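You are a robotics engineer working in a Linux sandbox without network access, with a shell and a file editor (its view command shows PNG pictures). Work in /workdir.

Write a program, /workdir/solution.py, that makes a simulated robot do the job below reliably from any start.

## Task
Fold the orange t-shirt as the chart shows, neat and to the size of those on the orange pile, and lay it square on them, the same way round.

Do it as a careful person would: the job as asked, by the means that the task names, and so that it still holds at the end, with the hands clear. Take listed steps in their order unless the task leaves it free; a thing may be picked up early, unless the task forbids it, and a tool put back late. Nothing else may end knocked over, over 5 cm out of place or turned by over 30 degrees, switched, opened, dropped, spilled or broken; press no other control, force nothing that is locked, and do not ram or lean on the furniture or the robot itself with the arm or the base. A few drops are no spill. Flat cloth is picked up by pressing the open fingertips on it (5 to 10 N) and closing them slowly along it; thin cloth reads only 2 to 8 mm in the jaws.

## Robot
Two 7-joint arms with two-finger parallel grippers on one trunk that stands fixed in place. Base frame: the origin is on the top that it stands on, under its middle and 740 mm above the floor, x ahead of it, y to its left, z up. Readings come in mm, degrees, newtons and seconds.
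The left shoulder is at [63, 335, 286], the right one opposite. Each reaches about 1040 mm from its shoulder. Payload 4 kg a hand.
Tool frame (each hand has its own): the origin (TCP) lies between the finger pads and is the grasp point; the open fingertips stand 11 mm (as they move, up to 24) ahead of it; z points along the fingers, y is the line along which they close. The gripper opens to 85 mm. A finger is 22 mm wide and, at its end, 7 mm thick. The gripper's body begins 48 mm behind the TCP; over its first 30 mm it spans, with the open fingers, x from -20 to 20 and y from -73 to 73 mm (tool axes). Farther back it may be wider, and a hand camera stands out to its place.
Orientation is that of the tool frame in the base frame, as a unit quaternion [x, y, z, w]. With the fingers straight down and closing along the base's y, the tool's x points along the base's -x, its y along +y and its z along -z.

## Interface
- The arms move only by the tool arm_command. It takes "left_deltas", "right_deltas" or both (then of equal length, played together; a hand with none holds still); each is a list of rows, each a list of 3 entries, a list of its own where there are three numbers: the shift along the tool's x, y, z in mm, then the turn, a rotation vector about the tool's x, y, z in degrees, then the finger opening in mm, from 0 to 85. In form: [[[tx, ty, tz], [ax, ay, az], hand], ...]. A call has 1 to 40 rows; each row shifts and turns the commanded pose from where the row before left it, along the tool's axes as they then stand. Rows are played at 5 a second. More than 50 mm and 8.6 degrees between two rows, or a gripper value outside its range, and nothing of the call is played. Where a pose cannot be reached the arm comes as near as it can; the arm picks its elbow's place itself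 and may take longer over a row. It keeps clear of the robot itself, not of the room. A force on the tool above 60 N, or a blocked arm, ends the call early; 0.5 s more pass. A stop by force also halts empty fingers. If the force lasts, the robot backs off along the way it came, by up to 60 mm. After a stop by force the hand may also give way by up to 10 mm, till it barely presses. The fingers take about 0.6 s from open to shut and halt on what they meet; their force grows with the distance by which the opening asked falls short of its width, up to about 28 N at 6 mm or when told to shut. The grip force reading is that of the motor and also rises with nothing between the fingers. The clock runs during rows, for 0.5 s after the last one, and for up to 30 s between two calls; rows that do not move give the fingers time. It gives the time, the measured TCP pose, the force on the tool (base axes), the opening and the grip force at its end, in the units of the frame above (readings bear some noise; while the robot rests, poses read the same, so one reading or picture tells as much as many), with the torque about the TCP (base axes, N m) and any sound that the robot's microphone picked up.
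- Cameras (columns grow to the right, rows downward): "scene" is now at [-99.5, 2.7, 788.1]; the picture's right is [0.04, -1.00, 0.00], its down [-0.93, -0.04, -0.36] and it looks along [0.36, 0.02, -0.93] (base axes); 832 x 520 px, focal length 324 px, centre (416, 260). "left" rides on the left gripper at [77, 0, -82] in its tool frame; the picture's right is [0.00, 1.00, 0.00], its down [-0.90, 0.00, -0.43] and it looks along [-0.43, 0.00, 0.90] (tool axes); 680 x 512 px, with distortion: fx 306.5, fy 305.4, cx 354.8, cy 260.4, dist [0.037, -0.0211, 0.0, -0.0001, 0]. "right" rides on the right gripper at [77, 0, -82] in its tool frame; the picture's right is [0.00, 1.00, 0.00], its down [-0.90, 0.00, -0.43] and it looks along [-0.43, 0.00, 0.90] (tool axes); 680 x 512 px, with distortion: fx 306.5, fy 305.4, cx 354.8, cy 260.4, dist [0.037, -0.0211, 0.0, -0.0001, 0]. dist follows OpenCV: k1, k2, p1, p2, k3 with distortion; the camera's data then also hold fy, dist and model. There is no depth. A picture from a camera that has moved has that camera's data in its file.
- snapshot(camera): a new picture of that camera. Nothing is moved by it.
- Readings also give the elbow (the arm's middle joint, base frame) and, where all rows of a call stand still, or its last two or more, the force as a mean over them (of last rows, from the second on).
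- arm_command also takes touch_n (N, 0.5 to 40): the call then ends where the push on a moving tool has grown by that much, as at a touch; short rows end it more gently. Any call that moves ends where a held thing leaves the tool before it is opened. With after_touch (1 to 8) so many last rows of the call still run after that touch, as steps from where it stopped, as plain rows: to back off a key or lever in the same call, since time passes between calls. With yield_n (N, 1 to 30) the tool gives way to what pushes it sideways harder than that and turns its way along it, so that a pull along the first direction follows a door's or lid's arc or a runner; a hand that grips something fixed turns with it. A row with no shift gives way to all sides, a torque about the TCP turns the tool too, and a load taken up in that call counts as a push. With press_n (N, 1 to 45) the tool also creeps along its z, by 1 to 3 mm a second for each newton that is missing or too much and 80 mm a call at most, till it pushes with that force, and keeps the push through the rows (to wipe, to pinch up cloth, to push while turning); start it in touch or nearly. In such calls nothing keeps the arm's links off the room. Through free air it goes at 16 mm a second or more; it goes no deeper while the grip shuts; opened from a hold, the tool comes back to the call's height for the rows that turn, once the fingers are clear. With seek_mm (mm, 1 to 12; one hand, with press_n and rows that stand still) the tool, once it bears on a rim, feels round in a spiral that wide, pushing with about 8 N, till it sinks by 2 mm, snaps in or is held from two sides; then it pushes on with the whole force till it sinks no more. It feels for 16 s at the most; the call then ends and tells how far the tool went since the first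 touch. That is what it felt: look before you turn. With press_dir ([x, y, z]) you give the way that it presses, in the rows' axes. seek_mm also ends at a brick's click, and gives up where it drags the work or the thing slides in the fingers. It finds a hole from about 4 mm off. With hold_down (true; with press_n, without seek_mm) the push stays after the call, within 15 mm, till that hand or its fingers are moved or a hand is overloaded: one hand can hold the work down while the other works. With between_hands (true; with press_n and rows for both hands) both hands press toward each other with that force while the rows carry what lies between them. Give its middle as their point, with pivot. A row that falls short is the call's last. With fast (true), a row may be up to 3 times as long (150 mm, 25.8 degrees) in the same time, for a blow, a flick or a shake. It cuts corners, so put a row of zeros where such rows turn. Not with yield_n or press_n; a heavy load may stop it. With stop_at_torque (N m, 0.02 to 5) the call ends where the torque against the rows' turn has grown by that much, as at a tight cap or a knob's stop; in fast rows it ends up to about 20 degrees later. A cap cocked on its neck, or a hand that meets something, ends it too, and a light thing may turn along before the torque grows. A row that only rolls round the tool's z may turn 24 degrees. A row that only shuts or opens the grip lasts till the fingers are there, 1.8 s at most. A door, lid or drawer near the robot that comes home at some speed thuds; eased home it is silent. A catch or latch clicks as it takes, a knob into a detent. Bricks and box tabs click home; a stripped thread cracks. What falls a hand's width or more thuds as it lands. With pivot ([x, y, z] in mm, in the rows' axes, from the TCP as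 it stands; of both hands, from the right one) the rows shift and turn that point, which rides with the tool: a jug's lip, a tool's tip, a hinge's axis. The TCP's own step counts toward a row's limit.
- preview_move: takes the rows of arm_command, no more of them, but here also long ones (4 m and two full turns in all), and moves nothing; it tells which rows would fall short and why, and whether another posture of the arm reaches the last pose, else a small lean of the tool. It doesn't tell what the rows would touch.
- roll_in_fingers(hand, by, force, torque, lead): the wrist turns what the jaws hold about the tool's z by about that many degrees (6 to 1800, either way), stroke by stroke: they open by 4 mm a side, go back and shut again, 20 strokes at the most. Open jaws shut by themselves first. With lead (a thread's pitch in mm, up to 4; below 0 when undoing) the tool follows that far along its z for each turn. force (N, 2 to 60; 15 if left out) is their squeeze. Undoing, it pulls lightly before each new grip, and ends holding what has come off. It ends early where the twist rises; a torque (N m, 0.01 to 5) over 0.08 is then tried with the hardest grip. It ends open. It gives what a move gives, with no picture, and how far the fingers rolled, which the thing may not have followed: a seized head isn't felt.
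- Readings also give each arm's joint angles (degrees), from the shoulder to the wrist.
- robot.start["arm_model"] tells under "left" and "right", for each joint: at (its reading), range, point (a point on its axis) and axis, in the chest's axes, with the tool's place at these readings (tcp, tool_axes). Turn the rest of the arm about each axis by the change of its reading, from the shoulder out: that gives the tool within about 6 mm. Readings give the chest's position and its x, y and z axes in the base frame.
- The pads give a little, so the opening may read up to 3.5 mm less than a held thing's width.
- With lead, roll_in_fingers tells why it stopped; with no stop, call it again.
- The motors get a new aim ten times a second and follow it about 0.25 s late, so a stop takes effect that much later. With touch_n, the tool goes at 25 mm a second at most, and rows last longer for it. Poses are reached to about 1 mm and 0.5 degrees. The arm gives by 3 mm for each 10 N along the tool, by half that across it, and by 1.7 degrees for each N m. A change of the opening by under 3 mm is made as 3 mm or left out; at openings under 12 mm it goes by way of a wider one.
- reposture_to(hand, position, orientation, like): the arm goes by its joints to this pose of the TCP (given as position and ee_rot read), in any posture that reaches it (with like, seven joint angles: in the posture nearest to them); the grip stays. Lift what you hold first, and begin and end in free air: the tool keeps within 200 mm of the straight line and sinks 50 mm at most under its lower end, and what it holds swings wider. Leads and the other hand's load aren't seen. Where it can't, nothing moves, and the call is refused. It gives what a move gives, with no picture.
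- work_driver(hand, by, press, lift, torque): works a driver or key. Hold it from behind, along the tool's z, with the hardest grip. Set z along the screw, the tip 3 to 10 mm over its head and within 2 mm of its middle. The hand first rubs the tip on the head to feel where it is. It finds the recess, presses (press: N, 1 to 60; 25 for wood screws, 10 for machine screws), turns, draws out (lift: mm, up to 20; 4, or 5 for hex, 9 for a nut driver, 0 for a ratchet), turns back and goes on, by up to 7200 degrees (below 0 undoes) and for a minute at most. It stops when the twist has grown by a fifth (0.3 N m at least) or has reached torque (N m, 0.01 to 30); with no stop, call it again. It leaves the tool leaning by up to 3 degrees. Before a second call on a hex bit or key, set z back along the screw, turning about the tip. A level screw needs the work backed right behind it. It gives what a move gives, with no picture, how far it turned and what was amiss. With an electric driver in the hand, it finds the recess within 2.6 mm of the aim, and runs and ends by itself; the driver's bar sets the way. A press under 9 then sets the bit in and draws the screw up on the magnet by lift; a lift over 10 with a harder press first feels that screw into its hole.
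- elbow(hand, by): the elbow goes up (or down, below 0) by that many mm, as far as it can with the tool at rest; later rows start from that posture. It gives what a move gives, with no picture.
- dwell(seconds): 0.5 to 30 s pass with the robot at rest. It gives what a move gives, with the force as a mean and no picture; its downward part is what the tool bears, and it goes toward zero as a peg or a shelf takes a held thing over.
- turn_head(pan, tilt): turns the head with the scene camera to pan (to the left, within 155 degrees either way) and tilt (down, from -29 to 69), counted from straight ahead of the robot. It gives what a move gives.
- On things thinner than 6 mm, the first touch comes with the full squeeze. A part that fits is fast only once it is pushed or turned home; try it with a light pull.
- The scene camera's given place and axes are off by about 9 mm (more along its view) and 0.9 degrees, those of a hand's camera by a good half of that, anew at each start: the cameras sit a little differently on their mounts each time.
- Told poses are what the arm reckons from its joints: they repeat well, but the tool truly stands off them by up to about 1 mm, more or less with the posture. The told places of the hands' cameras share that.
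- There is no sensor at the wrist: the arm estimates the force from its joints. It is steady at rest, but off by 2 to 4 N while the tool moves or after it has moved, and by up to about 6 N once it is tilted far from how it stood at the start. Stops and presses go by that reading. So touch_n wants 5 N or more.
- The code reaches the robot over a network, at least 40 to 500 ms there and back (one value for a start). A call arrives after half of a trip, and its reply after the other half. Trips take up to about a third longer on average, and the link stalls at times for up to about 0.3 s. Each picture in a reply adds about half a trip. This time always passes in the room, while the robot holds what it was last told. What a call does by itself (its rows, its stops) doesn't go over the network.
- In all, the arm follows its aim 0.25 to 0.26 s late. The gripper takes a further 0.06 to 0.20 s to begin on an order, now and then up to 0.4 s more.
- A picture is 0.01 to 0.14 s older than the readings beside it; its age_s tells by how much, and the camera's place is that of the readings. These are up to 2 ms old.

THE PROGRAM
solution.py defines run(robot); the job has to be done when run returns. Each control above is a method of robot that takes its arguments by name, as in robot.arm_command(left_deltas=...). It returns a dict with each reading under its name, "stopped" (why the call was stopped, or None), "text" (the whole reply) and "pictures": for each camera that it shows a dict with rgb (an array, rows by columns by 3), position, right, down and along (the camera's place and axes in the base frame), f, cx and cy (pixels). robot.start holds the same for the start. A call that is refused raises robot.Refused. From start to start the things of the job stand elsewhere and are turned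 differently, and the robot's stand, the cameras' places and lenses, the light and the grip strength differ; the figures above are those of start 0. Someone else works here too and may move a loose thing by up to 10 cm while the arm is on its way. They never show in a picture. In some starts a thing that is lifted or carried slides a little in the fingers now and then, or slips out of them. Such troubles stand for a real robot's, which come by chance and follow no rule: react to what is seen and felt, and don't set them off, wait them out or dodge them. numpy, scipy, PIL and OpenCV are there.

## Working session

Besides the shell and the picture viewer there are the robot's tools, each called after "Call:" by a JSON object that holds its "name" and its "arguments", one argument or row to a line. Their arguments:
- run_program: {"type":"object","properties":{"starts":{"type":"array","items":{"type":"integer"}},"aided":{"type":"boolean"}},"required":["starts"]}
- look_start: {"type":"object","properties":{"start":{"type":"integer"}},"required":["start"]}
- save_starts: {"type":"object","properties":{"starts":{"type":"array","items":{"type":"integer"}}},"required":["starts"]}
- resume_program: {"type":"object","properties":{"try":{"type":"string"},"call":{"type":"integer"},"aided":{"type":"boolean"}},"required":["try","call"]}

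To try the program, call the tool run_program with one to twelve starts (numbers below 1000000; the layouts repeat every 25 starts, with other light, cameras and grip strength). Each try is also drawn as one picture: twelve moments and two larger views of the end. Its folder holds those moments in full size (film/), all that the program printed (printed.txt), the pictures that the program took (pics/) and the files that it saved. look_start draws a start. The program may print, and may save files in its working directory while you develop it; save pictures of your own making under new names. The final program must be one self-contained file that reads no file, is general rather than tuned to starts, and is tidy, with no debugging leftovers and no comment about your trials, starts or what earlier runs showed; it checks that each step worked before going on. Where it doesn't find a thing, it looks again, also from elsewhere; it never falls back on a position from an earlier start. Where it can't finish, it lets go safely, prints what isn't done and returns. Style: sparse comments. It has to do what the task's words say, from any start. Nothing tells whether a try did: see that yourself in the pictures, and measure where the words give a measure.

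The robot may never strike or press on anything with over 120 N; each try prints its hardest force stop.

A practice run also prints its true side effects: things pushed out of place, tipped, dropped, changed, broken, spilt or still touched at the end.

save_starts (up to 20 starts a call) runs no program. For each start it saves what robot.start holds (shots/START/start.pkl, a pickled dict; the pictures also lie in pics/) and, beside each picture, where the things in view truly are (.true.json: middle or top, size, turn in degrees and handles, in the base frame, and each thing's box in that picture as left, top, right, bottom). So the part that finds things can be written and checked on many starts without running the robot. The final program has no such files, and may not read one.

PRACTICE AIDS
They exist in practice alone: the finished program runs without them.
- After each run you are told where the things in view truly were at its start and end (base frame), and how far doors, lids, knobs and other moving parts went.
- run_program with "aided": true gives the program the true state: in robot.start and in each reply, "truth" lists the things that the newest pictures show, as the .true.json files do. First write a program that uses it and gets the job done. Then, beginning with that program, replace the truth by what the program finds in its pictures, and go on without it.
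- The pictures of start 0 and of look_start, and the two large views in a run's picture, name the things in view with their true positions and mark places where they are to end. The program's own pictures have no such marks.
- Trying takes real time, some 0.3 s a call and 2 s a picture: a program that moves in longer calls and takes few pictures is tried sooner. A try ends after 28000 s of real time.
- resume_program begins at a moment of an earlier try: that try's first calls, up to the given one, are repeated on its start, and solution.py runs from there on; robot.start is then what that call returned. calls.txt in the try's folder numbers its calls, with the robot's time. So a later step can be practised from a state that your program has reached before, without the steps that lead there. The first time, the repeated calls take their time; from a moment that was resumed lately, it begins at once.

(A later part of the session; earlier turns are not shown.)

```bash
cd /workdir && cat dev/plan.py dev/devlog.py dev/grid.py dev/loc.py
```

```text
# ---------------------------------------------------------------- the moves

POSTS, POST_RADII = vec((60, 330), (60, -330), (0, 0)), vec(52, 52, 44)
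# The fingers' opening at an edge, and how far inside that edge the cloth is then held.
BITE, GATHER = 36., 25.


def edge_grips(frame, points, inward, z):
    """One finger comes down beyond the cloth's edge and one on it."""
    closing = frame.degrees + inward
    return [Grip(raised(p + (GATHER - BITE / 2) * way(closing), z), closing, 10.) for p in frame.world(points)]


def scooping(frame, pins, inward, bite, lean, track, onward):
    z = 2 + (bite / 2 + 7) * np.sin(np.radians(lean))
    return Move([Grip(raised(p, z), frame.degrees + inward, 10.) for p in frame.world(pins)], bite, track, onward, lean)


def spots(grips):
    return np.array([grip.point[:2] for grip in grips])


def swing(start, goal, v, z):
    """Keys that take cloth, hanging from the points v of a frame, round the trunk to another frame."""
    turn, keys = wrap(goal.degrees - start.degrees), []
    for share in np.linspace(0, 1, 5):
        x, y = start.origin + share * (goal.origin - start.origin)
        room = (abs(v).max() + 145) ** 2 - (y - POSTS[:, 1]) ** 2
        if share < 1:
            x = max([x, *(POSTS[room > 0, 0] + np.sqrt(room[room > 0]))])
        keys.append(Key(raised(Frame((x, y), start.degrees + share * turn).at(0., v), z), share * turn))
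    return keys


def spreading(hem, place):
    """Lifts the shirt by its hem till it hangs free, and lays it down from the collar on."""
    start = Frame(hem.corners.mean(0), angle(hem.corners[1] - hem.corners[0]) - 90)
    grips = [Grip(raised(p, 4.), start.degrees + 90, 12.) for p in hem.corners + 24 * hem.inward]
    v = vec(-168, 168)
    track = [Key(raised(spots(grips), 200.), 0.), *swing(start, Frame(place.at(465), place.degrees), v, 490.)]
    track += [Key(raised(place.at(u, v), z), track[-1].turn) for u, z in ((440, 430), (345, 325), (175, 160), (17, 14))]
    return Move(grips, 40., track)


def side_fold(frame, points, side, crease):
    """Takes a point of the side near the hem and one of the sleeve over a crease that far from the middle."""
    grips = edge_grips(frame, points, -90 * side, 4.)
    across = frame.at(points[:, 0], side * (2 * crease + vec(*VAR['k'])) - points[:, 1]) - spots(grips)
    arc = ((.125, .275, 0), (.5, .425, 0), (.85, .25, 13), (1, 0, 20))
    track = [Key(raised(spots(grips) + k * across, rise * norm(across) + z), 0.) for k, rise, z in arc]
    return Move(grips, BITE, track, -side * frame.v)


def dragging(frame, points, side, goal):
    """Draws the half folded shirt to another place by two points of its crease."""
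    grips = edge_grips(frame, points, -90 * side, 7.)
    ends = goal.world(points - vec(0, side * GATHER))
    track = [Key(raised(spots(grips), 14.), 0.), Key(raised(ends, 14.), wrap(goal.degrees - frame.degrees))]
    return Move(grips, BITE, track, side * goal.v)


def hem_fold(frame, points, pull, shoulders):
    """Raises the hem so high that the shirt slides back by pull, and lays it just short of the shoulders."""
    lean, gather = VAR['hs']
    v, top = points[:, 1], 220 - gather + 1.05 * (pull - 75)
    track = [Key(raised(frame.at(u, v), z), 0.) for u, z in ((gather - 15, 30), (0, top / 2), (20, top))]
    track += [Key(raised(shoulders.at(u + VAR['hem'] - gather, v - v.mean()), z), wrap(shoulders.degrees - frame.degrees))
              for u, z in ((-180, 200), (-87, 158), (-20, 80), (0, 33))]
    if not lean:  # DEV
        return Move(edge_grips(frame, points, 0, 7.), BITE, track, shoulders.u)  # DEV
    return scooping(frame, points + vec(gather, 0), 0, gather + 8., lean, track, shoulders.u)


def transfer(frame, pins, bite, pile, top):
    """Lifts the folded shirt by two points of its collar end and lays it on the pile with the other face up."""
    u, v = pins.T
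    track = [Key(raised(frame.at(u - back, v), z), 0.) for back, z in ((42, 100), (105, 190))]
    track += swing(Frame(frame.at(u.mean() - 150), frame.degrees),
                   Frame(pile.at(u.mean() - VAR['lay'][0][0] - 5), pile.degrees + 180), v, top + 245)
    track += [Key(raised(pile.at(u - back, -v), top + z), track[-1].turn) for back, z in VAR['lay']]
    return scooping(frame, pins, 180, bite, VAR['ts'], track, pile.u)


# ---------------------------------------------------------------- where to fold

# The side that is folded first, the shirt's frames for that fold and for the rest, and the hem's pull.
Plan = namedtuple("Plan", "side first second pull")


class Table:
    """Maps of the distance from the front edge, the trunk, what the trunk hides, and all that is taken."""
    STEP, REACH = 5., 1300.

    def __init__(self, edge, on_table, pile, clutter, eye):
        self.grid = lattice(*[np.arange(-self.REACH, self.REACH + 1, self.STEP)] * 2)
        local, known = edge.local(self.grid), edge.local(on_table)
        self.inside = local[..., 0]
        self.trunk = (norm(self.grid[..., None, :] - POSTS) - POST_RADII).min(-1)
        shadows = []
        for post in POSTS[:2]:
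            u, v = np.moveaxis(Frame(post, angle(post - eye[:2])).local(self.grid), -1, 0)
            shadows.append(np.hypot(u.clip(None, 0), v) - (52 + .23 * u).clip(52, 110))
        self.seen = np.min([*shadows, np.hypot((self.grid[..., 0] - 70).clip(0), self.grid[..., 1]) - 38], axis=0)
        self.free = np.min([
            self.trunk, *shadows, known[:, 0].max() + 90 - local[..., 0],
            known[:, 1].max() + 55 - local[..., 1], local[..., 1] - known[:, 1].min() + 55,
            (abs(pile.frame.local(self.grid)) - vec(pile.length, pile.width) / 2).max(-1) - 24,
            *(norm(self.grid - point) - 130 for point in clutter)], axis=0)

    def read(self, field, points):
        i = np.rint((points + self.REACH) / self.STEP).astype(int).clip(0, len(field) - 1)
        return field[i[..., 0], i[..., 1]]

    def plans(self, crease):
        """Promising plans with their costs, best first."""
        centres = self.grid[::2, ::2][((self.free > 85) & (self.inside > 90) & (self.trunk < 450))[::2, ::2]]
        frames = [Frame(-LENGTH / 2 * way(degrees), degrees) for degrees in np.arange(0, 360, 4)]

        def lack(field, wanted, points):
            return np.array([((wanted - self.read(field, centres[:, None] + f.world(points))).clip(0) ** 2).sum(-1)
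                             for f in frames])

        def cramped(points):
            hidden = lack(self.seen, 15, np.r_[points, vec((LENGTH, 55), (LENGTH - 15, 0), (LENGTH, -55))])
            return .3 * lack(self.trunk, 65, points) + .003 * lack(self.trunk, 170, points) + .3 * hidden

        def overlap(outline):
            depth = depth_in(outline, lattice(*[np.arange(-400, 601, 10)] * 2))
            posts = np.array([f.local(POSTS - centres[:, None]) for f in frames])
            depth = ndimage.map_coordinates(depth, np.moveaxis(posts / 10 + 40, -1, 0), order=1, cval=-99)
            return 3 * ((POST_RADII + depth).clip(0) ** 2).sum(-1) + .5 * lack(self.free, 2, along(outline, 55.))

        flat, found = overlap(OUTLINE), []
        for side in (1, -1):
            near, far = (vec((20, HALF_WIDTH), SLEEVE) * vec(1, s) for s in (side, -side))
            fold = vec((50, crease), (385, crease), (0, 80)) * vec(1, side)
            first = flat + lack(self.inside, 20, near) + lack(self.inside, 110, vec((0, 0), (LENGTH, 0)))
            first += .02 * lack(self.inside, HALF_WIDTH, vec((0, 0), (LENGTH, 0))) + cramped(near)
            second = overlap(np.c_[OUTLINE[:, 0], side * np.minimum(side * OUTLINE[:, 1], crease)])
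            second += lack(self.inside, 12, np.r_[fold, far + vec((-10, 0), (-15, 37 * side))])
            second += .1 * lack(self.inside, 14, far) + cramped(np.r_[far, fold])
            held = np.array([centres[:, None] + f.world(fold[:2]) for f in frames])
            for i in np.argsort(second.min(1))[:50]:
                j = (second[i] + .2 * first[i].clip(0, 500)).argmin()
                far = (norm(held - held[i, j]) ** 2).sum(-1)
                total = first + .003 * far + 80 * (far > 0) + .03 * norm(np.diff(held - held[i, j], axis=-2))[..., 0] ** 2
                k, m = np.unravel_index(total.argmin(), total.shape)
                pair = [Frame(frames[a].origin + centres[b], frames[a].degrees) for a, b in ((k, m), (i, j))]
                found.append((second[i, j] + total[k, m], side, *pair))
        distinct = []
        for plan in sorted(found, key=lambda plan: plan[0]):
            if all(plan[1] != other[1] or abs(wrap(plan[3].degrees - other[3].degrees)) > 7 for other in distinct):
                distinct.append(plan)
        return distinct[:10]


def rehearsal(plan, hem, pile, top):
    """All the moves of a plan as they are expected, the hardest first."""
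    side, first, second, pull = plan
    crease, shoulders = pile.width / 2, Frame(second.at(SHOULDER_LINE - pull), second.degrees)
    points, v = vec((20, HALF_WIDTH), SLEEVE), vec(-1, 1) * (crease - 20)
    yield transfer(Frame(shoulders.at(-107), shoulders.degrees), np.c_[[66, 66], v], 50., pile.frame, top)
    yield hem_fold(second, np.c_[0 * v, v], pull, shoulders)
    yield spreading(hem, first)
    yield side_fold(first, points * vec(1, side), side, crease)
    yield side_fold(second, points * vec(1, -side), -side, crease)
    if norm(first.at(0) - second.at(0)) > 1:
        yield dragging(first, vec((50, side * crease), (385, side * crease)), side, second)


def best_plan(table, arms, hem, pile, top):
    """Rehearses whichever plan looks best so far, roughly at first, until one stays best to its end."""
    def efforts(plan):
        rough = []
        for move in rehearsal(plan, hem, pile, top):
            rough.append((move, arms.holds(move._replace(track=move.track[::-2]), 1)[0][0]))
            yield rough[-1][1]
        for move, cost in rough[:3:2]:
            yield max(arms.choose(move)[0] - cost - 100, 0)

    queue = []
    for (cost, *places), pull in product(table.plans(pile.width / 2 + 3), (75., 120., 165.)):
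        heappush(queue, (cost + .3 * pull, len(queue), Plan(*places, pull), efforts(Plan(*places, pull))))
    while queue:
        cost, rank, plan, rest = heappop(queue)
        effort = next(rest, None)
        if effort is None:
            log('plan', plan.side, I(plan.first.at(240)), I(plan.first.degrees), I(plan.second.at(240)), I(plan.second.degrees), plan.pull, rank, I(cost), 'BEST')  # DEV
            return plan
        heappush(queue, (cost + .3 * effort, rank, plan, rest))
    raise Failed("there is no room to fold the shirt")


import time as _time
_T0=_time.time()
def log(*a):
    with open('log.txt','a') as f: print(*a,file=f)
def I(x): return str(np.round(np.asarray(x,float)).astype(int).tolist()).replace(' ','')
def log_move(arms,paths):
    l=arms.reply; o=f"t={l['time']:.1f} r={_time.time()-_T0:.0f} {l['stopped'] or ''}"; bad=False
    for h in paths:
        e=arms.pose[h]-paths[h][-1]; bad|=norm(e[:3])>9 or norm(e[3:])>5
        o+=f" | {h[0]} {I(arms.pose[h])} e{norm(e[:3]):.0f}/{norm(e[3:]):.0f} F{I(l[h+'_ft_force'])} w{l[h+'_gripper_width']}"
    log(o)
    odd=[x for x in l['text'].split('\n') if x and not x.startswith(('left_','right_','chest','head','time','left j','right j'))]
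    if l['stopped'] or bad or any('reach' in x or 'sound' in x for x in odd): log('   !!',I(l['left_joint angles']),I(l['right_joint angles']),I(arms.both()),odd)
def what(j,n_obst):
    nb=len(HAND_BALLS); nc=len(TRUNK)+n_obst; m=6+(nb+2)*nc+10+nb-1
    if j>=2*m: return f'pair {divmod(j-2*m,len(ARM_RADII))}'
    k=j%m
    return 'LR'[j//m]+' '+(['near','far','bend','roll','axis','behind'][k] if k<6 else f'ball/cap {divmod(k-6,nc)}' if k<6+(nb+2)*nc else 'post' if k<16+(nb+2)*nc else 'low')
def log_plan(rows,obst):
    s=strain(rows,obst)
    if s.max()>7:
        i,j=map(int,np.unravel_index(s.argmax(),s.shape))
        log(f'   plan strain {s.max():.0f} row {i+1}/{len(rows)} {what(j,len(obst))} at',I(rows[i]))
def truth(reply,name='orange t-shirt'):
    for x in reply.get('truth') or []:
        if x['name']==name: return x
def log_truth(tag,reply):
    x=truth(reply)
    if x: log('##',tag,"t=0",np.int32(x['own_corners']).tolist(),np.int32(x['neck']).tolist(),'top',x['top_z'],'c',np.int32(x['corners']).tolist())
def log_view(tag,view,frame=None,z=4.,marks=()):
    if frame is None: g=lattice(np.arange(600,-120,-1.5),np.arange(400,-440,-1.5)); px=lambda p:((400-p[1])/1.5,(600-p[0])/1.5)
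    else: g=frame.world(lattice(np.arange(170,-170,-1.),np.arange(170,-170,-1.))); px=lambda p:(170-frame.local(p)[1],170-frame.local(p)[0])
    im=np.ascontiguousarray(view.sample(view.rgb,g,z)[...,::-1])
    for p in marks: cv2.circle(im,tuple(int(round(x)) for x in px(p)),2,(255,255,0),-1)
    cv2.imwrite(f'o_{tag}.png',im)
def log_survey(job,scene,piles,hems,exact,clutter):
    p=job.pile; log('survey hand',job.hand,np.round(job.errors[job.hand],1).tolist(),np.round([job.errors[h] for h in HANDS if h!=job.hand][0],1).tolist(),'scene',np.round(job.errors['scene'],1).tolist(),'top %.1f'%job.top,'pile',I(p.frame.origin),round(p.frame.degrees,1),I([p.length,p.width]),I(p.frame.local(p.mark)),'edge',I(job.edge.origin@job.edge.u),round(job.edge.degrees,1),'clutter',I(clutter),len(job.arms.obstacles))
    x=truth(job.robot.start)
    if x: log('   hem err',I(exact-np.array(x['own_corners'])[:2,:2]))
    x=truth(job.robot.start,'folded orange t-shirt')
    if x: T=Frame(x['centre'],x['yaw']+90); log('   pile err',I(T.local(p.frame.origin)),round(wrap(p.frame.degrees-T.degrees),1))
    log_view('start',scene,marks=list(exact)+list(clutter)+list(job.pile_corners(0.)))
    for i,(v,_) in enumerate(piles): log_view(f'pile{i}',View(v.picture,job.errors[job.hand]),p.frame,job.top-8,job.pile_corners(0.))
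def peek(job,tag):
    for h in HANDS:
        w=job.look(h); cv2.imwrite(f'o_{tag}_{h[0]}.png',w.rgb[...,::-1])
    log_truth(tag,job.last)
def log_hang(job):
    for c in ('scene',job.hand): cv2.imwrite(f'o_hang_{c[0] if c=="scene" else "h"}.png',job.look(c).rgb[...,::-1])
def log_side(job):
    h=job.hand; p=job.pile.frame.origin; yaw=heading(h,p)+180+100; yaw+=wrap(job.pile.frame.degrees-yaw+45)%90-45
    job.arms.travel({**job.parked(),h:np.r_[p-150*way(yaw),130,yaw,0,0]},{h:85.},ROUGHLY) if norm(p-150*way(yaw)-SHOULDER[h][:2])>200 else None
    cv2.imwrite('o_side.png',job.look(h).rgb[...,::-1])
def log_votes(v):
    if v.shape[1]<100: return
    im=np.stack([127+127*v[0],127+127*v[-1],255*((v.max(0)>0)&(v.min(0)>=0))],-1); cv2.imwrite('o_votes.png',np.uint8(im[::-1,::-1]))
VAR=__VAR__
PER=__PER__
import sys,cv2,numpy as np,os
# grid.py run starts(comma) tags(comma) scale [rows per start group]
run=sys.argv[1]; starts=sys.argv[2].split(','); tags=sys.argv[3].split(','); sc=float(sys.argv[4]); per=int(sys.argv[5]) if len(sys.argv)>5 else 1
crop=eval(sys.argv[6]) if len(sys.argv)>6 else (60,400,100,500)
H,W=crop[1]-crop[0],crop[3]-crop[2]; ims=[]
for s in starts:
    for t in tags:
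        f=f'/workdir/runs/{run}_start{s}/o_{t}.png'; a=np.zeros((H,W,3),np.uint8)
        if os.path.exists(f):
            b=cv2.imread(f)
            if b.shape[:2]==(480,560): a=b[crop[0]:crop[1],crop[2]:crop[3]]
            else: k=min(H/b.shape[0],W/b.shape[1]); b=cv2.resize(b,None,fx=k,fy=k,interpolation=cv2.INTER_AREA)[:H,:W]; a[:b.shape[0],:b.shape[1]]=b
            m=a[...,2].astype(int)-a[...,1]>30
            if m.sum()>500: a=np.clip(a*(185/np.percentile(a[...,2][m],70)),0,255).astype(np.uint8)
        a=cv2.resize(a,None,fx=sc,fy=sc,interpolation=cv2.INTER_AREA if sc<1 else cv2.INTER_CUBIC); cv2.putText(a,f'{s}:{t}',(3,14),0,.5,(0,255,255),1); ims.append(a)
n=len(tags)*per
while len(ims)%n: ims.append(ims[0]*0)
cv2.imwrite('/workdir/pics/t.png',np.vstack([np.hstack(ims[i:i+n]) for i in range(0,len(ims),n)]))
import sys,re,numpy as np,json
L=json.load(open('/workdir/dev/layouts.json'))
for s in sys.argv[2].split(','):
    print('==',s)
    for l in open(f'/workdir/runs/{sys.argv[1]}_start{s}/log.txt'):
        m=re.match(r'## (\w+) t=\S+ (\[\[.*?\]\]) (\[.*?\]) top (\S+) c (.*)',l)
        if not m or m[1] not in sys.argv[3].split(','): continue
        own,neck,top,c=np.array(eval(m[2])),np.array(eval(m[3])),m[4],np.array(eval(m[5]))
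        mid=c.mean(0)[:2]; e=[c[1]-c[0]+c[2]-c[3],c[3]-c[0]+c[2]-c[1]]; e=[x[:2]/np.linalg.norm(x[:2]) for x in e]
        d=neck[:2]-mid; u=max(e+[-x for x in e],key=lambda x:x@d)
        if m[1][0]>='6':
            l=L[str(int(s)%25)]; mid=np.array(l['pile']); a=np.radians(l['pyaw']+90); u=np.array([np.cos(a),np.sin(a)])
        v=np.array([-u[1],u[0]]); f=lambda P:' '.join('(%d,%d,%d)'%((p[:2]-mid)@u,(p[:2]-mid)@v,p[2]) for p in P)
        print(m[1],'top',top,'hem',f(own[:2]),'cuff',f(own[2:]),'neck',f([neck]),'box',f(c))
```

```bash
cd /workdir && cat dev/vision.py; for s in 0 1 4 6 7 8 13 16 17 21; do echo "== $s"; grep -E "^## (pack|up|hang|laid|end)" runs/018_start$s/log.txt | cut -c1-260; done
```

```text
# ---------------------------------------------------------------- vision

# The flat shirt, in a frame at the middle of its hem; side is always the sign of v on the side meant.
LENGTH, SHOULDER_LINE, HALF_WIDTH, SLEEVE = 480., 468., 176., vec(365, 262)
OUTLINE = vec((0, HALF_WIDTH), (287, HALF_WIDTH), (287, 215), SLEEVE, (415, 205), (LENGTH, 55))
OUTLINE = np.r_[OUTLINE, OUTLINE[::-1] * vec(1, -1)]


class View:
    """A picture with its camera; error is the mount's shift (mm) and turn (degrees) in camera axes."""

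    def __init__(self, picture, error=np.zeros(6)):
        self.picture, self.rgb = picture, np.ascontiguousarray(picture["rgb"])
        axes = np.array([picture["right"], picture["down"], picture["along"]], float).T
        self.place = np.array(picture["position"], float) + axes @ error[:3]
        self.axes = axes @ Rotation.from_rotvec(error[3:], degrees=True).as_matrix()
        self.focal = vec(picture["f"], picture.get("fy", picture["f"]))
        self.centre = vec(picture["cx"], picture["cy"])
        self.dist = np.array(picture.get("dist", np.zeros(5)), float)

    def pixels(self, points):
        d = (np.asarray(points, float) - self.place) @ self.axes
        p = d[..., :2] / d[..., 2:].clip(1)
        r2 = (p * p).sum(-1, keepdims=True)
        k1, k2, p1, p2, k3 = self.dist
        q = p * (1 + r2 * (k1 + r2 * (k2 + r2 * k3)) + 2 * (p @ vec(p2, p1))[..., None]) + r2 * vec(p2, p1)
        return np.where(r2 < 3, q * self.focal + self.centre, -1e3)

    def ground(self, pixels, z):
        p = ((np.asarray(pixels, float) - self.centre) / self.focal).reshape(-1, 1, 2)
        p = cv2.undistortPoints(p, np.eye(3), self.dist).reshape(-1, 2)
        rays = np.c_[p, np.ones(len(p))] @ self.axes.T
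        hits = self.place + rays * ((z - self.place[2]) / rays[:, 2:].clip(None, -1e-3))
        return hits[:, :2].reshape(np.shape(pixels))

    def sample(self, image, grid, z):
        """The image at a grid of points on the level z; zero outside the picture."""
        p = self.pixels(raised(grid, z)).astype(np.float32)
        return cv2.remap(image, p[..., 0], p[..., 1], cv2.INTER_LINEAR)

    def orange(self):
        """Above 0.5 on orange cloth."""
        r, g, b = np.moveaxis(cv2.GaussianBlur(self.rgb.astype(np.float32), (0, 0), .7), -1, 0)
        return ((r - g) / (r + g + 12) / .44).clip(0, 1) * (b < .62 * r + 8)

    def cloth(self, grid, z):
        """1 on orange cloth, -1 on anything light, 0 where black fingers or the picture's rim hide it."""
        red = self.rgb[..., 0].astype(np.float32)
        light = self.sample(cv2.erode(red, np.ones((7, 7))), grid, z) > .6 * np.percentile(red, 80)
        return np.where(self.sample(self.orange(), grid, z) > .5, 1., -1. * light)

    def coloured(self):
        """Above 0.5 on anything of a strong colour."""
        rgb = cv2.GaussianBlur(self.rgb.astype(np.float32), (0, 0), 1.)
        return np.ptp(rgb, axis=-1) / (rgb.max(-1) + 30) * 1.15

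    def blank(self, points):
        """Paints over what lies within these points' hull."""
        self.rgb = cv2.fillConvexPoly(self.rgb.copy(), np.int32(hull(self.pixels(points))), (90, 90, 90))

    def outlines(self, z, least, measure=orange):
        """The orange patches' outlines on the level z, largest first."""
        fine = cv2.resize(measure(self), None, fx=2, fy=2, interpolation=cv2.INTER_LINEAR) > .5
        contours = cv2.findContours(fine.astype(np.uint8), cv2.RETR_EXTERNAL, cv2.CHAIN_APPROX_NONE)[0]
        shapes = [self.ground((c[:, 0] - .5) / 2, z) for c in contours if len(c) > 40]
        return [evenly(s) for s in sorted(shapes, key=area, reverse=True) if least < area(s) < 3e5]


def area(outline):
    return cv2.contourArea(outline.astype(np.float32))


def hull(outline):
    return cv2.convexHull(outline.astype(np.float32))[:, 0].astype(float)


def depth_in(outline, points):
    """How far inside the outline each point lies; below zero outside."""
    contour = outline.astype(np.float32)
    depths = [cv2.pointPolygonTest(contour, (float(x), float(y)), True) for x, y in points.reshape(-1, 2)]
    return np.reshape(depths, points.shape[:-1])


def along(polygon, step):
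    loop = np.vstack([polygon, polygon[:1]])
    run = np.r_[0, np.cumsum(norm(np.diff(loop, axis=0)))]
    return np.stack([np.interp(np.arange(0, run[-1], step), run, column) for column in loop.T], -1)


def evenly(outline):
    """Smoothed, anticlockwise, with a point every 2 mm."""
    loop = along(ndimage.gaussian_filter1d(outline, 1.5, axis=0, mode="wrap"), 2.)
    return loop if cv2.contourArea(loop.astype(np.float32), True) > 0 else loop[::-1]


def fit_line(points):
    """A point on the line and its direction, heedless of strays."""
    dx, dy, x, y = cv2.fitLine(points.astype(np.float32), cv2.DIST_WELSCH, 3, .01, .01).ravel()
    return vec(x, y), vec(dx, dy)


def crossing(a, b):
    return a[0] + a[1] * (left_of(b[1]) @ (b[0] - a[0])) / (left_of(b[1]) @ a[1])


def corners(loop, reach=30):
    """Sharp corners with straight sides: (point, inward direction, place along the outline)."""
    before, after = np.roll(loop, reach, 0) - loop, np.roll(loop, -reach, 0) - loop
    opening = (angle(before) - angle(after)) % 360
    found = []
    for i in np.flatnonzero((opening == ndimage.minimum_filter1d(opening, 41, mode="wrap")) & (opening < 122)):
        sides = [loop[(i + s * np.arange(5, reach + 6)) % len(loop)] for s in (-1, 1)]
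        lines = [fit_line(s) for s in sides]
        bow = max(abs((s - p) @ left_of(d)).max() for s, (p, d) in zip(sides, lines))
        point = crossing(*lines)
        if bow < 4 and norm(point - loop[i]) < 12:
            found.append((point, unit(unit(before[i]) + unit(after[i])), 2. * i))
    return found


# The hem's corners as the wearer's right and left one, and the directions from them into the cloth.
Hem = namedtuple("Hem", "corners inward outline")


def find_hem(view):
    found = []
    for loop in view.outlines(3., 40000.):
        for a, b in product(corners(loop), repeat=2):
            span, run = norm(a[0] - b[0]), (b[2] - a[2]) % (2. * len(loop))
            if 280 < span < 390 and run < 1.2 * span:
                found.append((abs(span - 335) + abs(run - 350), Hem(vec(b[0], a[0]), vec(b[1], a[1]), loop)))
    return min(found, key=lambda f: f[0])[1] if found else None


def find_neck(loop, expected):
    """The frame at the middle between the collar's tips; of all notches, the one most like the expected."""
    bulges = np.sort(cv2.convexHull(loop.astype(np.float32), returnPoints=False).ravel())
    found = []
    for i, j in zip(bulges, np.roll(bulges, -1)):
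        arc = loop[np.arange(i, i + (j - i) % len(loop) + 1) % len(loop)]
        neck = Frame((arc[0] + arc[-1]) / 2, angle(arc[-1] - arc[0]) - 90)
        shift, turn = norm(neck.origin - expected.origin), abs(wrap(neck.degrees - expected.degrees))
        if 70 < norm(arc[-1] - arc[0]) < 135 and 7 < -neck.local(arc)[:, 0].min() < 45 and shift < 190 and turn < 45:
            found.append((shift + 3 * turn, neck))
    return min(found, key=lambda f: f[0])[1] if found else None


def border(points, axis, sign, low, high):
    """The outermost coordinate `axis` of an outline, as a line in the other one from low to high."""
    bands = [points[abs(points[:, 1 - axis] - at) < 2.5] for at in np.arange(low, high, 4.)]
    rim = [band[(sign * band[:, axis]).argmax()][[1 - axis, axis]] for band in bands if len(band)]
    if len(rim) < 4:
        raise Failed("an edge of the shirt is not where it should be")
    (x, y), (dx, dy) = fit_line(np.array(rim))
    return np.poly1d([dy / dx, y - x * dy / dx])


def front_edge(view, on_table):
    """The longest straight border, light inside, that has all the given points inside."""
    grid = on_table.mean(0) + lattice(*[np.arange(-700, 701, 4)] * 2)
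    grey = view.sample(view.rgb.astype(np.float32).mean(-1), grid, 0.)
    plain = ndimage.minimum_filter((grey > 0) & (view.sample(view.orange(), grid, 0.) < .4), 9)
    fall = -np.stack(np.gradient(ndimage.gaussian_filter(np.log(grey + 4), 1.2)), -1)
    steep = norm(fall)
    ridge = plain & (steep > .02) & (steep > .8 * ndimage.maximum_filter(steep, 3))
    points, directions = grid[ridge], angle(fall[ridge])
    best = np.zeros(len(points), bool)
    for degrees in np.arange(0, 360, .7):
        offsets = points @ way(degrees)
        fits = (abs(wrap(directions - degrees)) < 15) & (offsets > (on_table @ way(degrees)).max())
        if fits.sum() > best.sum():
            counts = np.convolve(np.bincount((offsets[fits] // 4 + 400).astype(int)), [1, 1, 1])
            fits &= abs(offsets - (counts.argmax() - 400.5) * 4) < 6
            best = max(best, fits, key=np.sum)
    if best.sum() < 120:
        return None
    point, direction = fit_line(points[best])
    inward = left_of(direction) * np.sign(left_of(direction) @ (on_table.mean(0) - point))
    return Frame(point, angle(inward))


def find_spread(loop, expected, side):
    """The spread shirt's frame, from its neck, its hem and the flank on a side that lies open."""
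    neck = find_neck(loop, Frame(expected.at(LENGTH), expected.degrees))
    if neck is None:
        return None
    degrees = expected.degrees if abs(wrap(neck.degrees - expected.degrees)) < 15 else neck.degrees
    frame = Frame(neck.origin - LENGTH * way(degrees), degrees)
    for _ in range(3):
        points = frame.local(loop)
        origin = frame.at(border(points, 0, -1, -70, 70)(0), border(points, 1, side, 40, 240)(20) - side * HALF_WIDTH)
        frame = Frame(origin, angle(neck.origin - origin))
    return frame


def centre_line(loop, frame, low, high):
    """The frame moved onto the middle between the two flanks, as they run from low to high."""
    middle = sum(border(frame.local(loop), 1, side, low, high) for side in (-1, 1)) / 2
    return Frame(frame.at(0., middle(0)), frame.degrees + np.degrees(np.arctan(middle[1])))


def lying(views, grid, z):
    """Where one view shows cloth and none the bare table."""
    votes = np.array([view.cloth(grid, z) for view in views])
    log_votes(votes)  # DEV
    return (votes.max(0) > 0) & (votes.min(0) >= 0)


def find_shoulders(views, expected, v):
    """The frame on the shoulders' edge at v."""
    grid = lattice(np.arange(-100, 90), np.arange(-170, 171))
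    mask = ndimage.binary_opening(lying(views, expected.world(grid), 5.), iterations=2)
    contours = cv2.findContours(mask.astype(np.uint8), cv2.RETR_EXTERNAL, cv2.CHAIN_APPROX_NONE)[0]
    if not contours:
        raise Failed("the shoulders are not to be seen")
    points, middle = max(contours, key=cv2.contourArea)[:, 0, ::-1] + grid[0, 0], 0.
    for _ in range(3):
        ends = vec(*[border(points, 0, 1, at - 14, at + 14)(at) for at in middle + v])
        middle = np.mean([border(points, 1, side, u - 70, u - 18)(u - 30) for side, u in zip((-1, 1), ends)])
    slant = np.degrees(np.arctan(np.diff(ends) / np.diff(v))).item()
    return Frame(expected.at(ends.mean(), middle), expected.degrees - np.clip(slant, -6, 6))


# A folded shirt: its frame stands in the middle, mark is the middle of its round print.
Folded = namedtuple("Folded", "frame length width mark")


def fit_box(loop, degrees):
    rim = along(hull(loop), 2.)
    box = Frame(rim.mean(0), degrees)
    for _ in range(2):
        ends = [border(box.local(rim), 0, sign, -70, 70) for sign in (-1, 1)]
        flanks = [border(box.local(rim), 1, sign, -80, 80) for sign in (-1, 1)]
        slant = np.degrees(np.arctan((sum(flanks)[1] - sum(ends)[1]) / 4))
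        box = Frame(box.at(sum(ends)(0) / 2, sum(flanks)(0) / 2), box.degrees + slant)
    return Folded(box, (ends[1] - ends[0])(0), (flanks[1] - flanks[0])(0), None)


def find_print(view, rim, z):
    """The middle of the round print inside a convex outline."""
    grid = lattice(*[np.arange(low, high, 1.5) for low, high in zip(rim.min(0), rim.max(0))])
    inside = cv2.fillConvexPoly(np.zeros(grid.shape[:2], np.uint8), np.int32((rim - grid[0, 0]) / 1.5)[:, ::-1], 1)
    room = 1.5 * ndimage.distance_transform_edt(inside & (view.sample(view.orange(), grid, z) < .5))
    return grid[room > .7 * room.max()].mean(0) if 35 < room.max() < 65 else None


def find_pile(view, z, near):
    """The top shirt's print lies toward its fold end."""
    for loop in sorted(view.outlines(z, 22000.), key=lambda o: norm(o.mean(0) - near)):
        rim = hull(loop)
        middle, sides, degrees = cv2.minAreaRect(rim.astype(np.float32))
        boxy = 160 < min(sides) and max(sides) < 320 and area(rim) > .86 * np.prod(sides)
        mark = find_print(view, rim, z) if boxy else None
        if mark is not None:
            return fit_box(loop, degrees + 90 * round(wrap(angle(middle - mark) - degrees) / 90))._replace(mark=mark)
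    return None
== 0
## pack t=0 [[197, 160, 7], [82, 133, 9], [83, 75, 12], [181, 69, 25]] [150, 160, 2] top 46.0 c [[262, 165, 7], [35, 121, 3], [68, -75, 12], [300, -45, 18]]
## up t=0 [[214, 97, 99], [99, 65, 109], [94, 44, 63], [192, 34, 43]] [165, 95, 102] top 125.0 c [[271, 105, 86], [54, 55, 99], [68, -85, 10], [300, -65, 12]]
## hang t=0 [[287, -548, 263], [243, -433, 292], [238, -423, 241], [236, -529, 213]] [274, -502, 279] top 307.0 c [[234, -380, 271], [182, -425, 131], [267, -618, 131], [312, -597, 169]]
## laid t=0 [[71, -617, 50], [28, -499, 70], [65, -476, 49], [116, -572, 46]] [60, -570, 65] top 91.0 c [[195, -412, 57], [16, -450, 58], [71, -669, 67], [239, -638, 35]]
## end t=0 [[8, -626, 56], [3, -513, 59], [64, -479, 51], [115, -573, 46]] [15, -584, 48] top 79.0 c [[197, -416, 62], [-8, -466, 51], [4, -672, 48], [236, -638, 30]]
== 1
## pack t=0 [[232, -38, 8], [180, -137, 5], [250, -163, 19], [298, -109, 25]] [210, -67, 2] top 37.0 c [[295, 7, 5], [140, -178, 10], [302, -310, 25], [451, -128, 13]]
## up t=0 [[289, -78, 109], [233, -175, 110], [285, -186, 56], [326, -128, 52]] [263, -116, 84] top 128.0 c [[330, -35, 90], [196, -217, 91], [314, -316, 20], [461, -140, 8]]
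## hang t=0 [[694, -275, 297], [585, -241, 304], [598, -279, 236], [669, -314, 188]] [657, -254, 277] top 318.0 c [[559, -201, 240], [543, -247, 124], [744, -327, 257], [750, -284, 103]]
## laid t=0 [[594, -486, 76], [487, -441, 85], [540, -418, 46], [607, -385, 46]] [562, -454, 66] top 93.0 c [[528, -266, 61], [448, -417, 70], [644, -530, 55], [734, -368, 48]]
## end t=0 [[571, -530, 57], [485, -483, 54], [540, -418, 47], [607, -385, 46]] [542, -511, 52] top 76.0 c [[527, -266, 60], [439, -464, 54], [613, -565, 43], [734, -369, 44]]
== 4
## pack t=0 [[235, 72, 6], [138, 87, 7], [104, 31, 11], [144, -4, 16]] [200, 86, 2] top 44.0 c [[80, 102, 3], [34, -101, 18], [250, -159, 16], [288, 65, 28]]
## up t=0 [[219, -5, 102], [121, 29, 103], [100, 1, 62], [140, -27, 40]] [187, 15, 88] top 131.0 c [[68, 33, 103], [32, -110, 14], [244, -174, 9], [285, -7, 85]]
## pack t=0 [[235, 65, 5], [135, 82, 7], [102, 26, 12], [143, -9, 14]] [197, 76, 2] top 40.0 c [[73, 90, 12], [34, -108, 17], [249, -165, 17], [286, 63, 21]]
## up t=0 [[222, -16, 97], [121, 19, 102], [95, -11, 71], [137, -36, 45]] [186, 2, 88] top 130.0 c [[67, 28, 102], [29, -117, 12], [242, -180, 11], [283, -16, 85]]
## hang t=0 [[322, -594, 276], [284, -480, 304], [251, -489, 266], [291, -550, 182]] [315, -552, 289] top 321.0 c [[280, -444, 226], [215, -456, 137], [314, -658, 120], [362, -645, 233]]
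## laid t=0 [[114, -687, 54], [88, -570, 78], [72, -573, 48], [176, -602, 47]] [112, -644, 67] top 94.0 c [[180, -468, 47], [38, -551, 48], [121, -741, 62], [296, -659, 51]]
## end t=0 [[82, -697, 58], [12, -636, 49], [67, -580, 51], [171, -602, 47]] [58, -678, 50] top 78.0 c [[165, -470, 47], [-17, -598, 37], [86, -751, 54], [293, -653, 53]]
== 6
## pack t=0 [[220, -95, 6], [285, -35, 18], [279, 53, 16], [123, -12, 20]] [270, -58, 2] top 54.0 c [[31, 38, 16], [165, -123, 4], [346, 24, 8], [221, 177, 16]]
## up t=0 [[172, -45, 110], [263, 31, 106], [263, 77, 50], [106, 1, 32]] [228, 5, 97] top 132.0 c [[22, 52, 9], [112, -68, 103], [297, 59, 88], [212, 188, 12]]
## hang t=0 [[601, -300, 302], [525, -214, 285], [496, -202, 226], [597, -330, 183]] [551, -244, 285] top 312.0 c [[461, -184, 110], [592, -377, 111], [640, -352, 212], [487, -162, 118]]
## laid t=0 [[441, -452, 79], [361, -370, 67], [366, -322, 55], [509, -425, 49]] [389, -396, 68] top 94.0 c [[322, -338, 60], [468, -510, 51], [599, -392, 39], [438, -217, 48]]
## end t=0 [[370, -497, 55], [321, -410, 75], [365, -328, 56], [494, -447, 50]] [351, -430, 67] top 86.0 c [[304, -350, 70], [390, -538, 35], [584, -421, 30], [447, -232, 56]]
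== 7
## pack t=0 [[122, -118, 6], [238, -89, 6], [208, -11, 16], [65, -63, 16]] [199, -110, 2] top 43.0 c [[247, 141, 24], [21, 77, 8], [87, -131, 30], [297, -75, 3]]
## up t=0 [[100, -51, 100], [223, -24, 92], [201, 12, 42], [60, -33, 68]] [185, -41, 92] top 122.0 c [[243, 150, 21], [16, 88, 14], [58, -62, 89], [284, -26, 94]]
## hang t=0 [[333, -669, 285], [382, -551, 281], [351, -562, 172], [300, -689, 233]] [370, -592, 290] top 305.0 c [[382, -497, 286], [272, -686, 105], [315, -710, 290], [423, -519, 211]]
## laid t=0 [[128, -590, 63], [170, -469, 54], [256, -523, 47], [156, -636, 49]] [161, -511, 65] top 82.0 c [[176, -419, 57], [108, -629, 73], [270, -702, 39], [364, -496, 42]]
## end t=0 [[83, -573, 67], [138, -459, 57], [256, -523, 47], [155, -636, 49]] [128, -496, 50] top 77.0 c [[149, -405, 44], [62, -608, 48], [270, -702, 39], [365, -496, 40]]
== 8
## pack t=0 [[194, -59, 6], [146, -147, 6], [199, -183, 17], [262, -99, 27]] [160, -92, 2] top 39.0 c [[241, -4, 9], [110, -193, 5], [289, -313, 22], [411, -110, 12]]
## up t=0 [[251, -89, 102], [192, -175, 105], [227, -199, 57], [295, -117, 52]] [218, -126, 92] top 123.0 c [[279, -36, 101], [178, -237, 102], [300, -319, 16], [427, -121, 18]]
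## hang t=0 [[744, -396, 279], [669, -310, 304], [661, -331, 233], [719, -422, 218]] [718, -355, 287] top 313.0 c [[607, -296, 121], [757, -480, 112], [793, -443, 197], [638, -274, 144]]
## laid t=0 [[579, -554, 62], [503, -468, 88], [539, -450, 49], [617, -521, 46]] [553, -514, 72] top 93.0 c [[586, -312, 51], [459, -447, 60], [605, -609, 60], [752, -485, 37]]
## end t=0 [[560, -569, 54], [480, -509, 57], [539, -452, 49], [616, -522, 46]] [524, -547, 51] top 76.0 c [[587, -312, 52], [438, -478, 51], [576, -622, 49], [751, -486, 36]]
== 13
## pack t=0 [[233, 54, 7], [136, 86, 6], [109, 24, 11], [177, -19, 22]] [203, 86, 2] top 41.0 c [[82, 100, 4], [31, -116, 14], [250, -164, 20], [304, 42, 8]]
## up t=0 [[217, -3, 95], [121, 26, 108], [105, -6, 52], [171, -46, 40]] [182, 14, 84] top 118.0 c [[74, 40, 93], [30, -126, 11], [247, -180, 15], [283, -10, 93]]
## hang t=0 [[382, -550, 281], [353, -441, 308], [338, -452, 241], [338, -525, 190]] [379, -512, 280] top 313.0 c [[352, -406, 127], [314, -408, 116], [356, -631, 104], [413, -613, 204]]
## laid t=0 [[164, -622, 59], [145, -514, 82], [169, -511, 55], [236, -562, 46]] [168, -583, 68] top 89.0 c [[289, -422, 55], [123, -477, 52], [167, -684, 76], [359, -635, 32]]
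## end t=0 [[151, -623, 51], [94, -537, 55], [169, -512, 56], [236, -562, 46]] [123, -597, 54] top 78.0 c [[289, -422, 55], [80, -489, 41], [139, -685, 59], [359, -635, 32]]
== 16
## pack t=0 [[233, 52, 19], [160, -46, 15], [202, -69, 13], [351, 52, 9]] [203, 19, 2] top 50.0 c [[293, 88, 4], [132, -75, 11], [268, -219, 14], [437, -55, 7]]
## up t=0 [[290, 8, 105], [211, -90, 107], [234, -98, 64], [369, 38, 38]] [252, -30, 95] top 120.0 c [[333, 41, 82], [178, -127, 88], [288, -230, 11], [449, -62, 6]]
## hang t=0 [[658, -252, 291], [552, -181, 292], [556, -192, 233], [637, -159, -49]] [557, -149, 215] top 306.0 c [[585, -114, 51], [500, -201, 103], [676, -299, 271], [682, -250, 161]]
## laid t=0 [[507, -425, 69], [407, -351, 71], [441, -329, 49], [652, -154, -12]] [438, -295, 76] top 94.0 c [[597, -155, 16], [368, -321, 43], [531, -469, 65], [670, -188, -4]]
## end t=0 [[480, -446, 66], [396, -367, 61], [442, -326, 57], [651, -155, -16]] [438, -285, 70] top 92.0 c [[598, -153, 10], [364, -352, 44], [515, -483, 57], [673, -203, 0]]
== 17
## pack t=0 [[354, -314, 6], [411, -214, 6], [350, -179, 13], [263, -269, 20]] [405, -265, 2] top 37.0 c [[256, -47, 15], [139, -254, 14], [322, -368, 7], [449, -162, 8]]
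## up t=0 [[296, -281, 106], [362, -182, 97], [332, -165, 43], [244, -261, 33]] [343, -225, 92] top 123.0 c [[248, -41, 10], [129, -244, 10], [273, -336, 97], [392, -138, 93]]
## hang t=0 [[765, -452, 287], [681, -370, 295], [692, -388, 196], [773, -472, 194]] [721, -394, 285] top 304.0 c [[628, -371, 240], [781, -531, 96], [821, -486, 244], [667, -324, 125]]
## laid t=0 [[622, -625, 67], [533, -545, 78], [599, -505, 51], [691, -569, 51]] [576, -568, 68] top 86.0 c [[606, -371, 43], [486, -524, 68], [667, -664, 64], [790, -519, 42]]
## end t=0 [[611, -639, 50], [507, -585, 53], [588, -514, 51], [689, -569, 51]] [548, -617, 51] top 74.0 c [[595, -376, 48], [465, -552, 46], [663, -678, 57], [786, -513, 48]]
== 21
## pack t=0 [[221, 69, 9], [129, 85, 6], [104, 31, 14], [170, 0, 17]] [193, 94, 2] top 43.0 c [[72, 110, 2], [22, -106, 13], [240, -156, 11], [289, 57, 4]]
## up t=0 [[208, 9, 104], [109, 26, 105], [103, 4, 56], [165, -30, 40]] [173, 24, 87] top 119.0 c [[61, 45, 100], [20, -110, 8], [234, -168, 20], [276, -11, 98]]
## hang t=0 [[405, -574, 282], [381, -471, 301], [383, -475, 240], [384, -532, 179]] [406, -537, 286] top 309.0 c [[403, -425, 128], [348, -438, 176], [369, -645, 110], [428, -641, 259]]
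## laid t=0 [[182, -609, 64], [159, -505, 75], [206, -504, 53], [273, -558, 46]] [183, -571, 70] top 83.0 c [[342, -431, 55], [150, -471, 50], [176, -671, 71], [377, -653, 37]]
## end t=0 [[161, -608, 57], [137, -516, 58], [206, -505, 53], [273, -559, 46]] [146, -577, 56] top 76.0 c [[342, -431, 54], [122, -473, 50], [143, -663, 54], [376, -653, 37]]
```

```bash
cd /workdir && python3 dev/grid.py 018 0,1,4,6,7,8,13,16,17,21 pack1,end,side 1.0 2 "(0,300,0,300)" && echo ok
```

```text
ok
```

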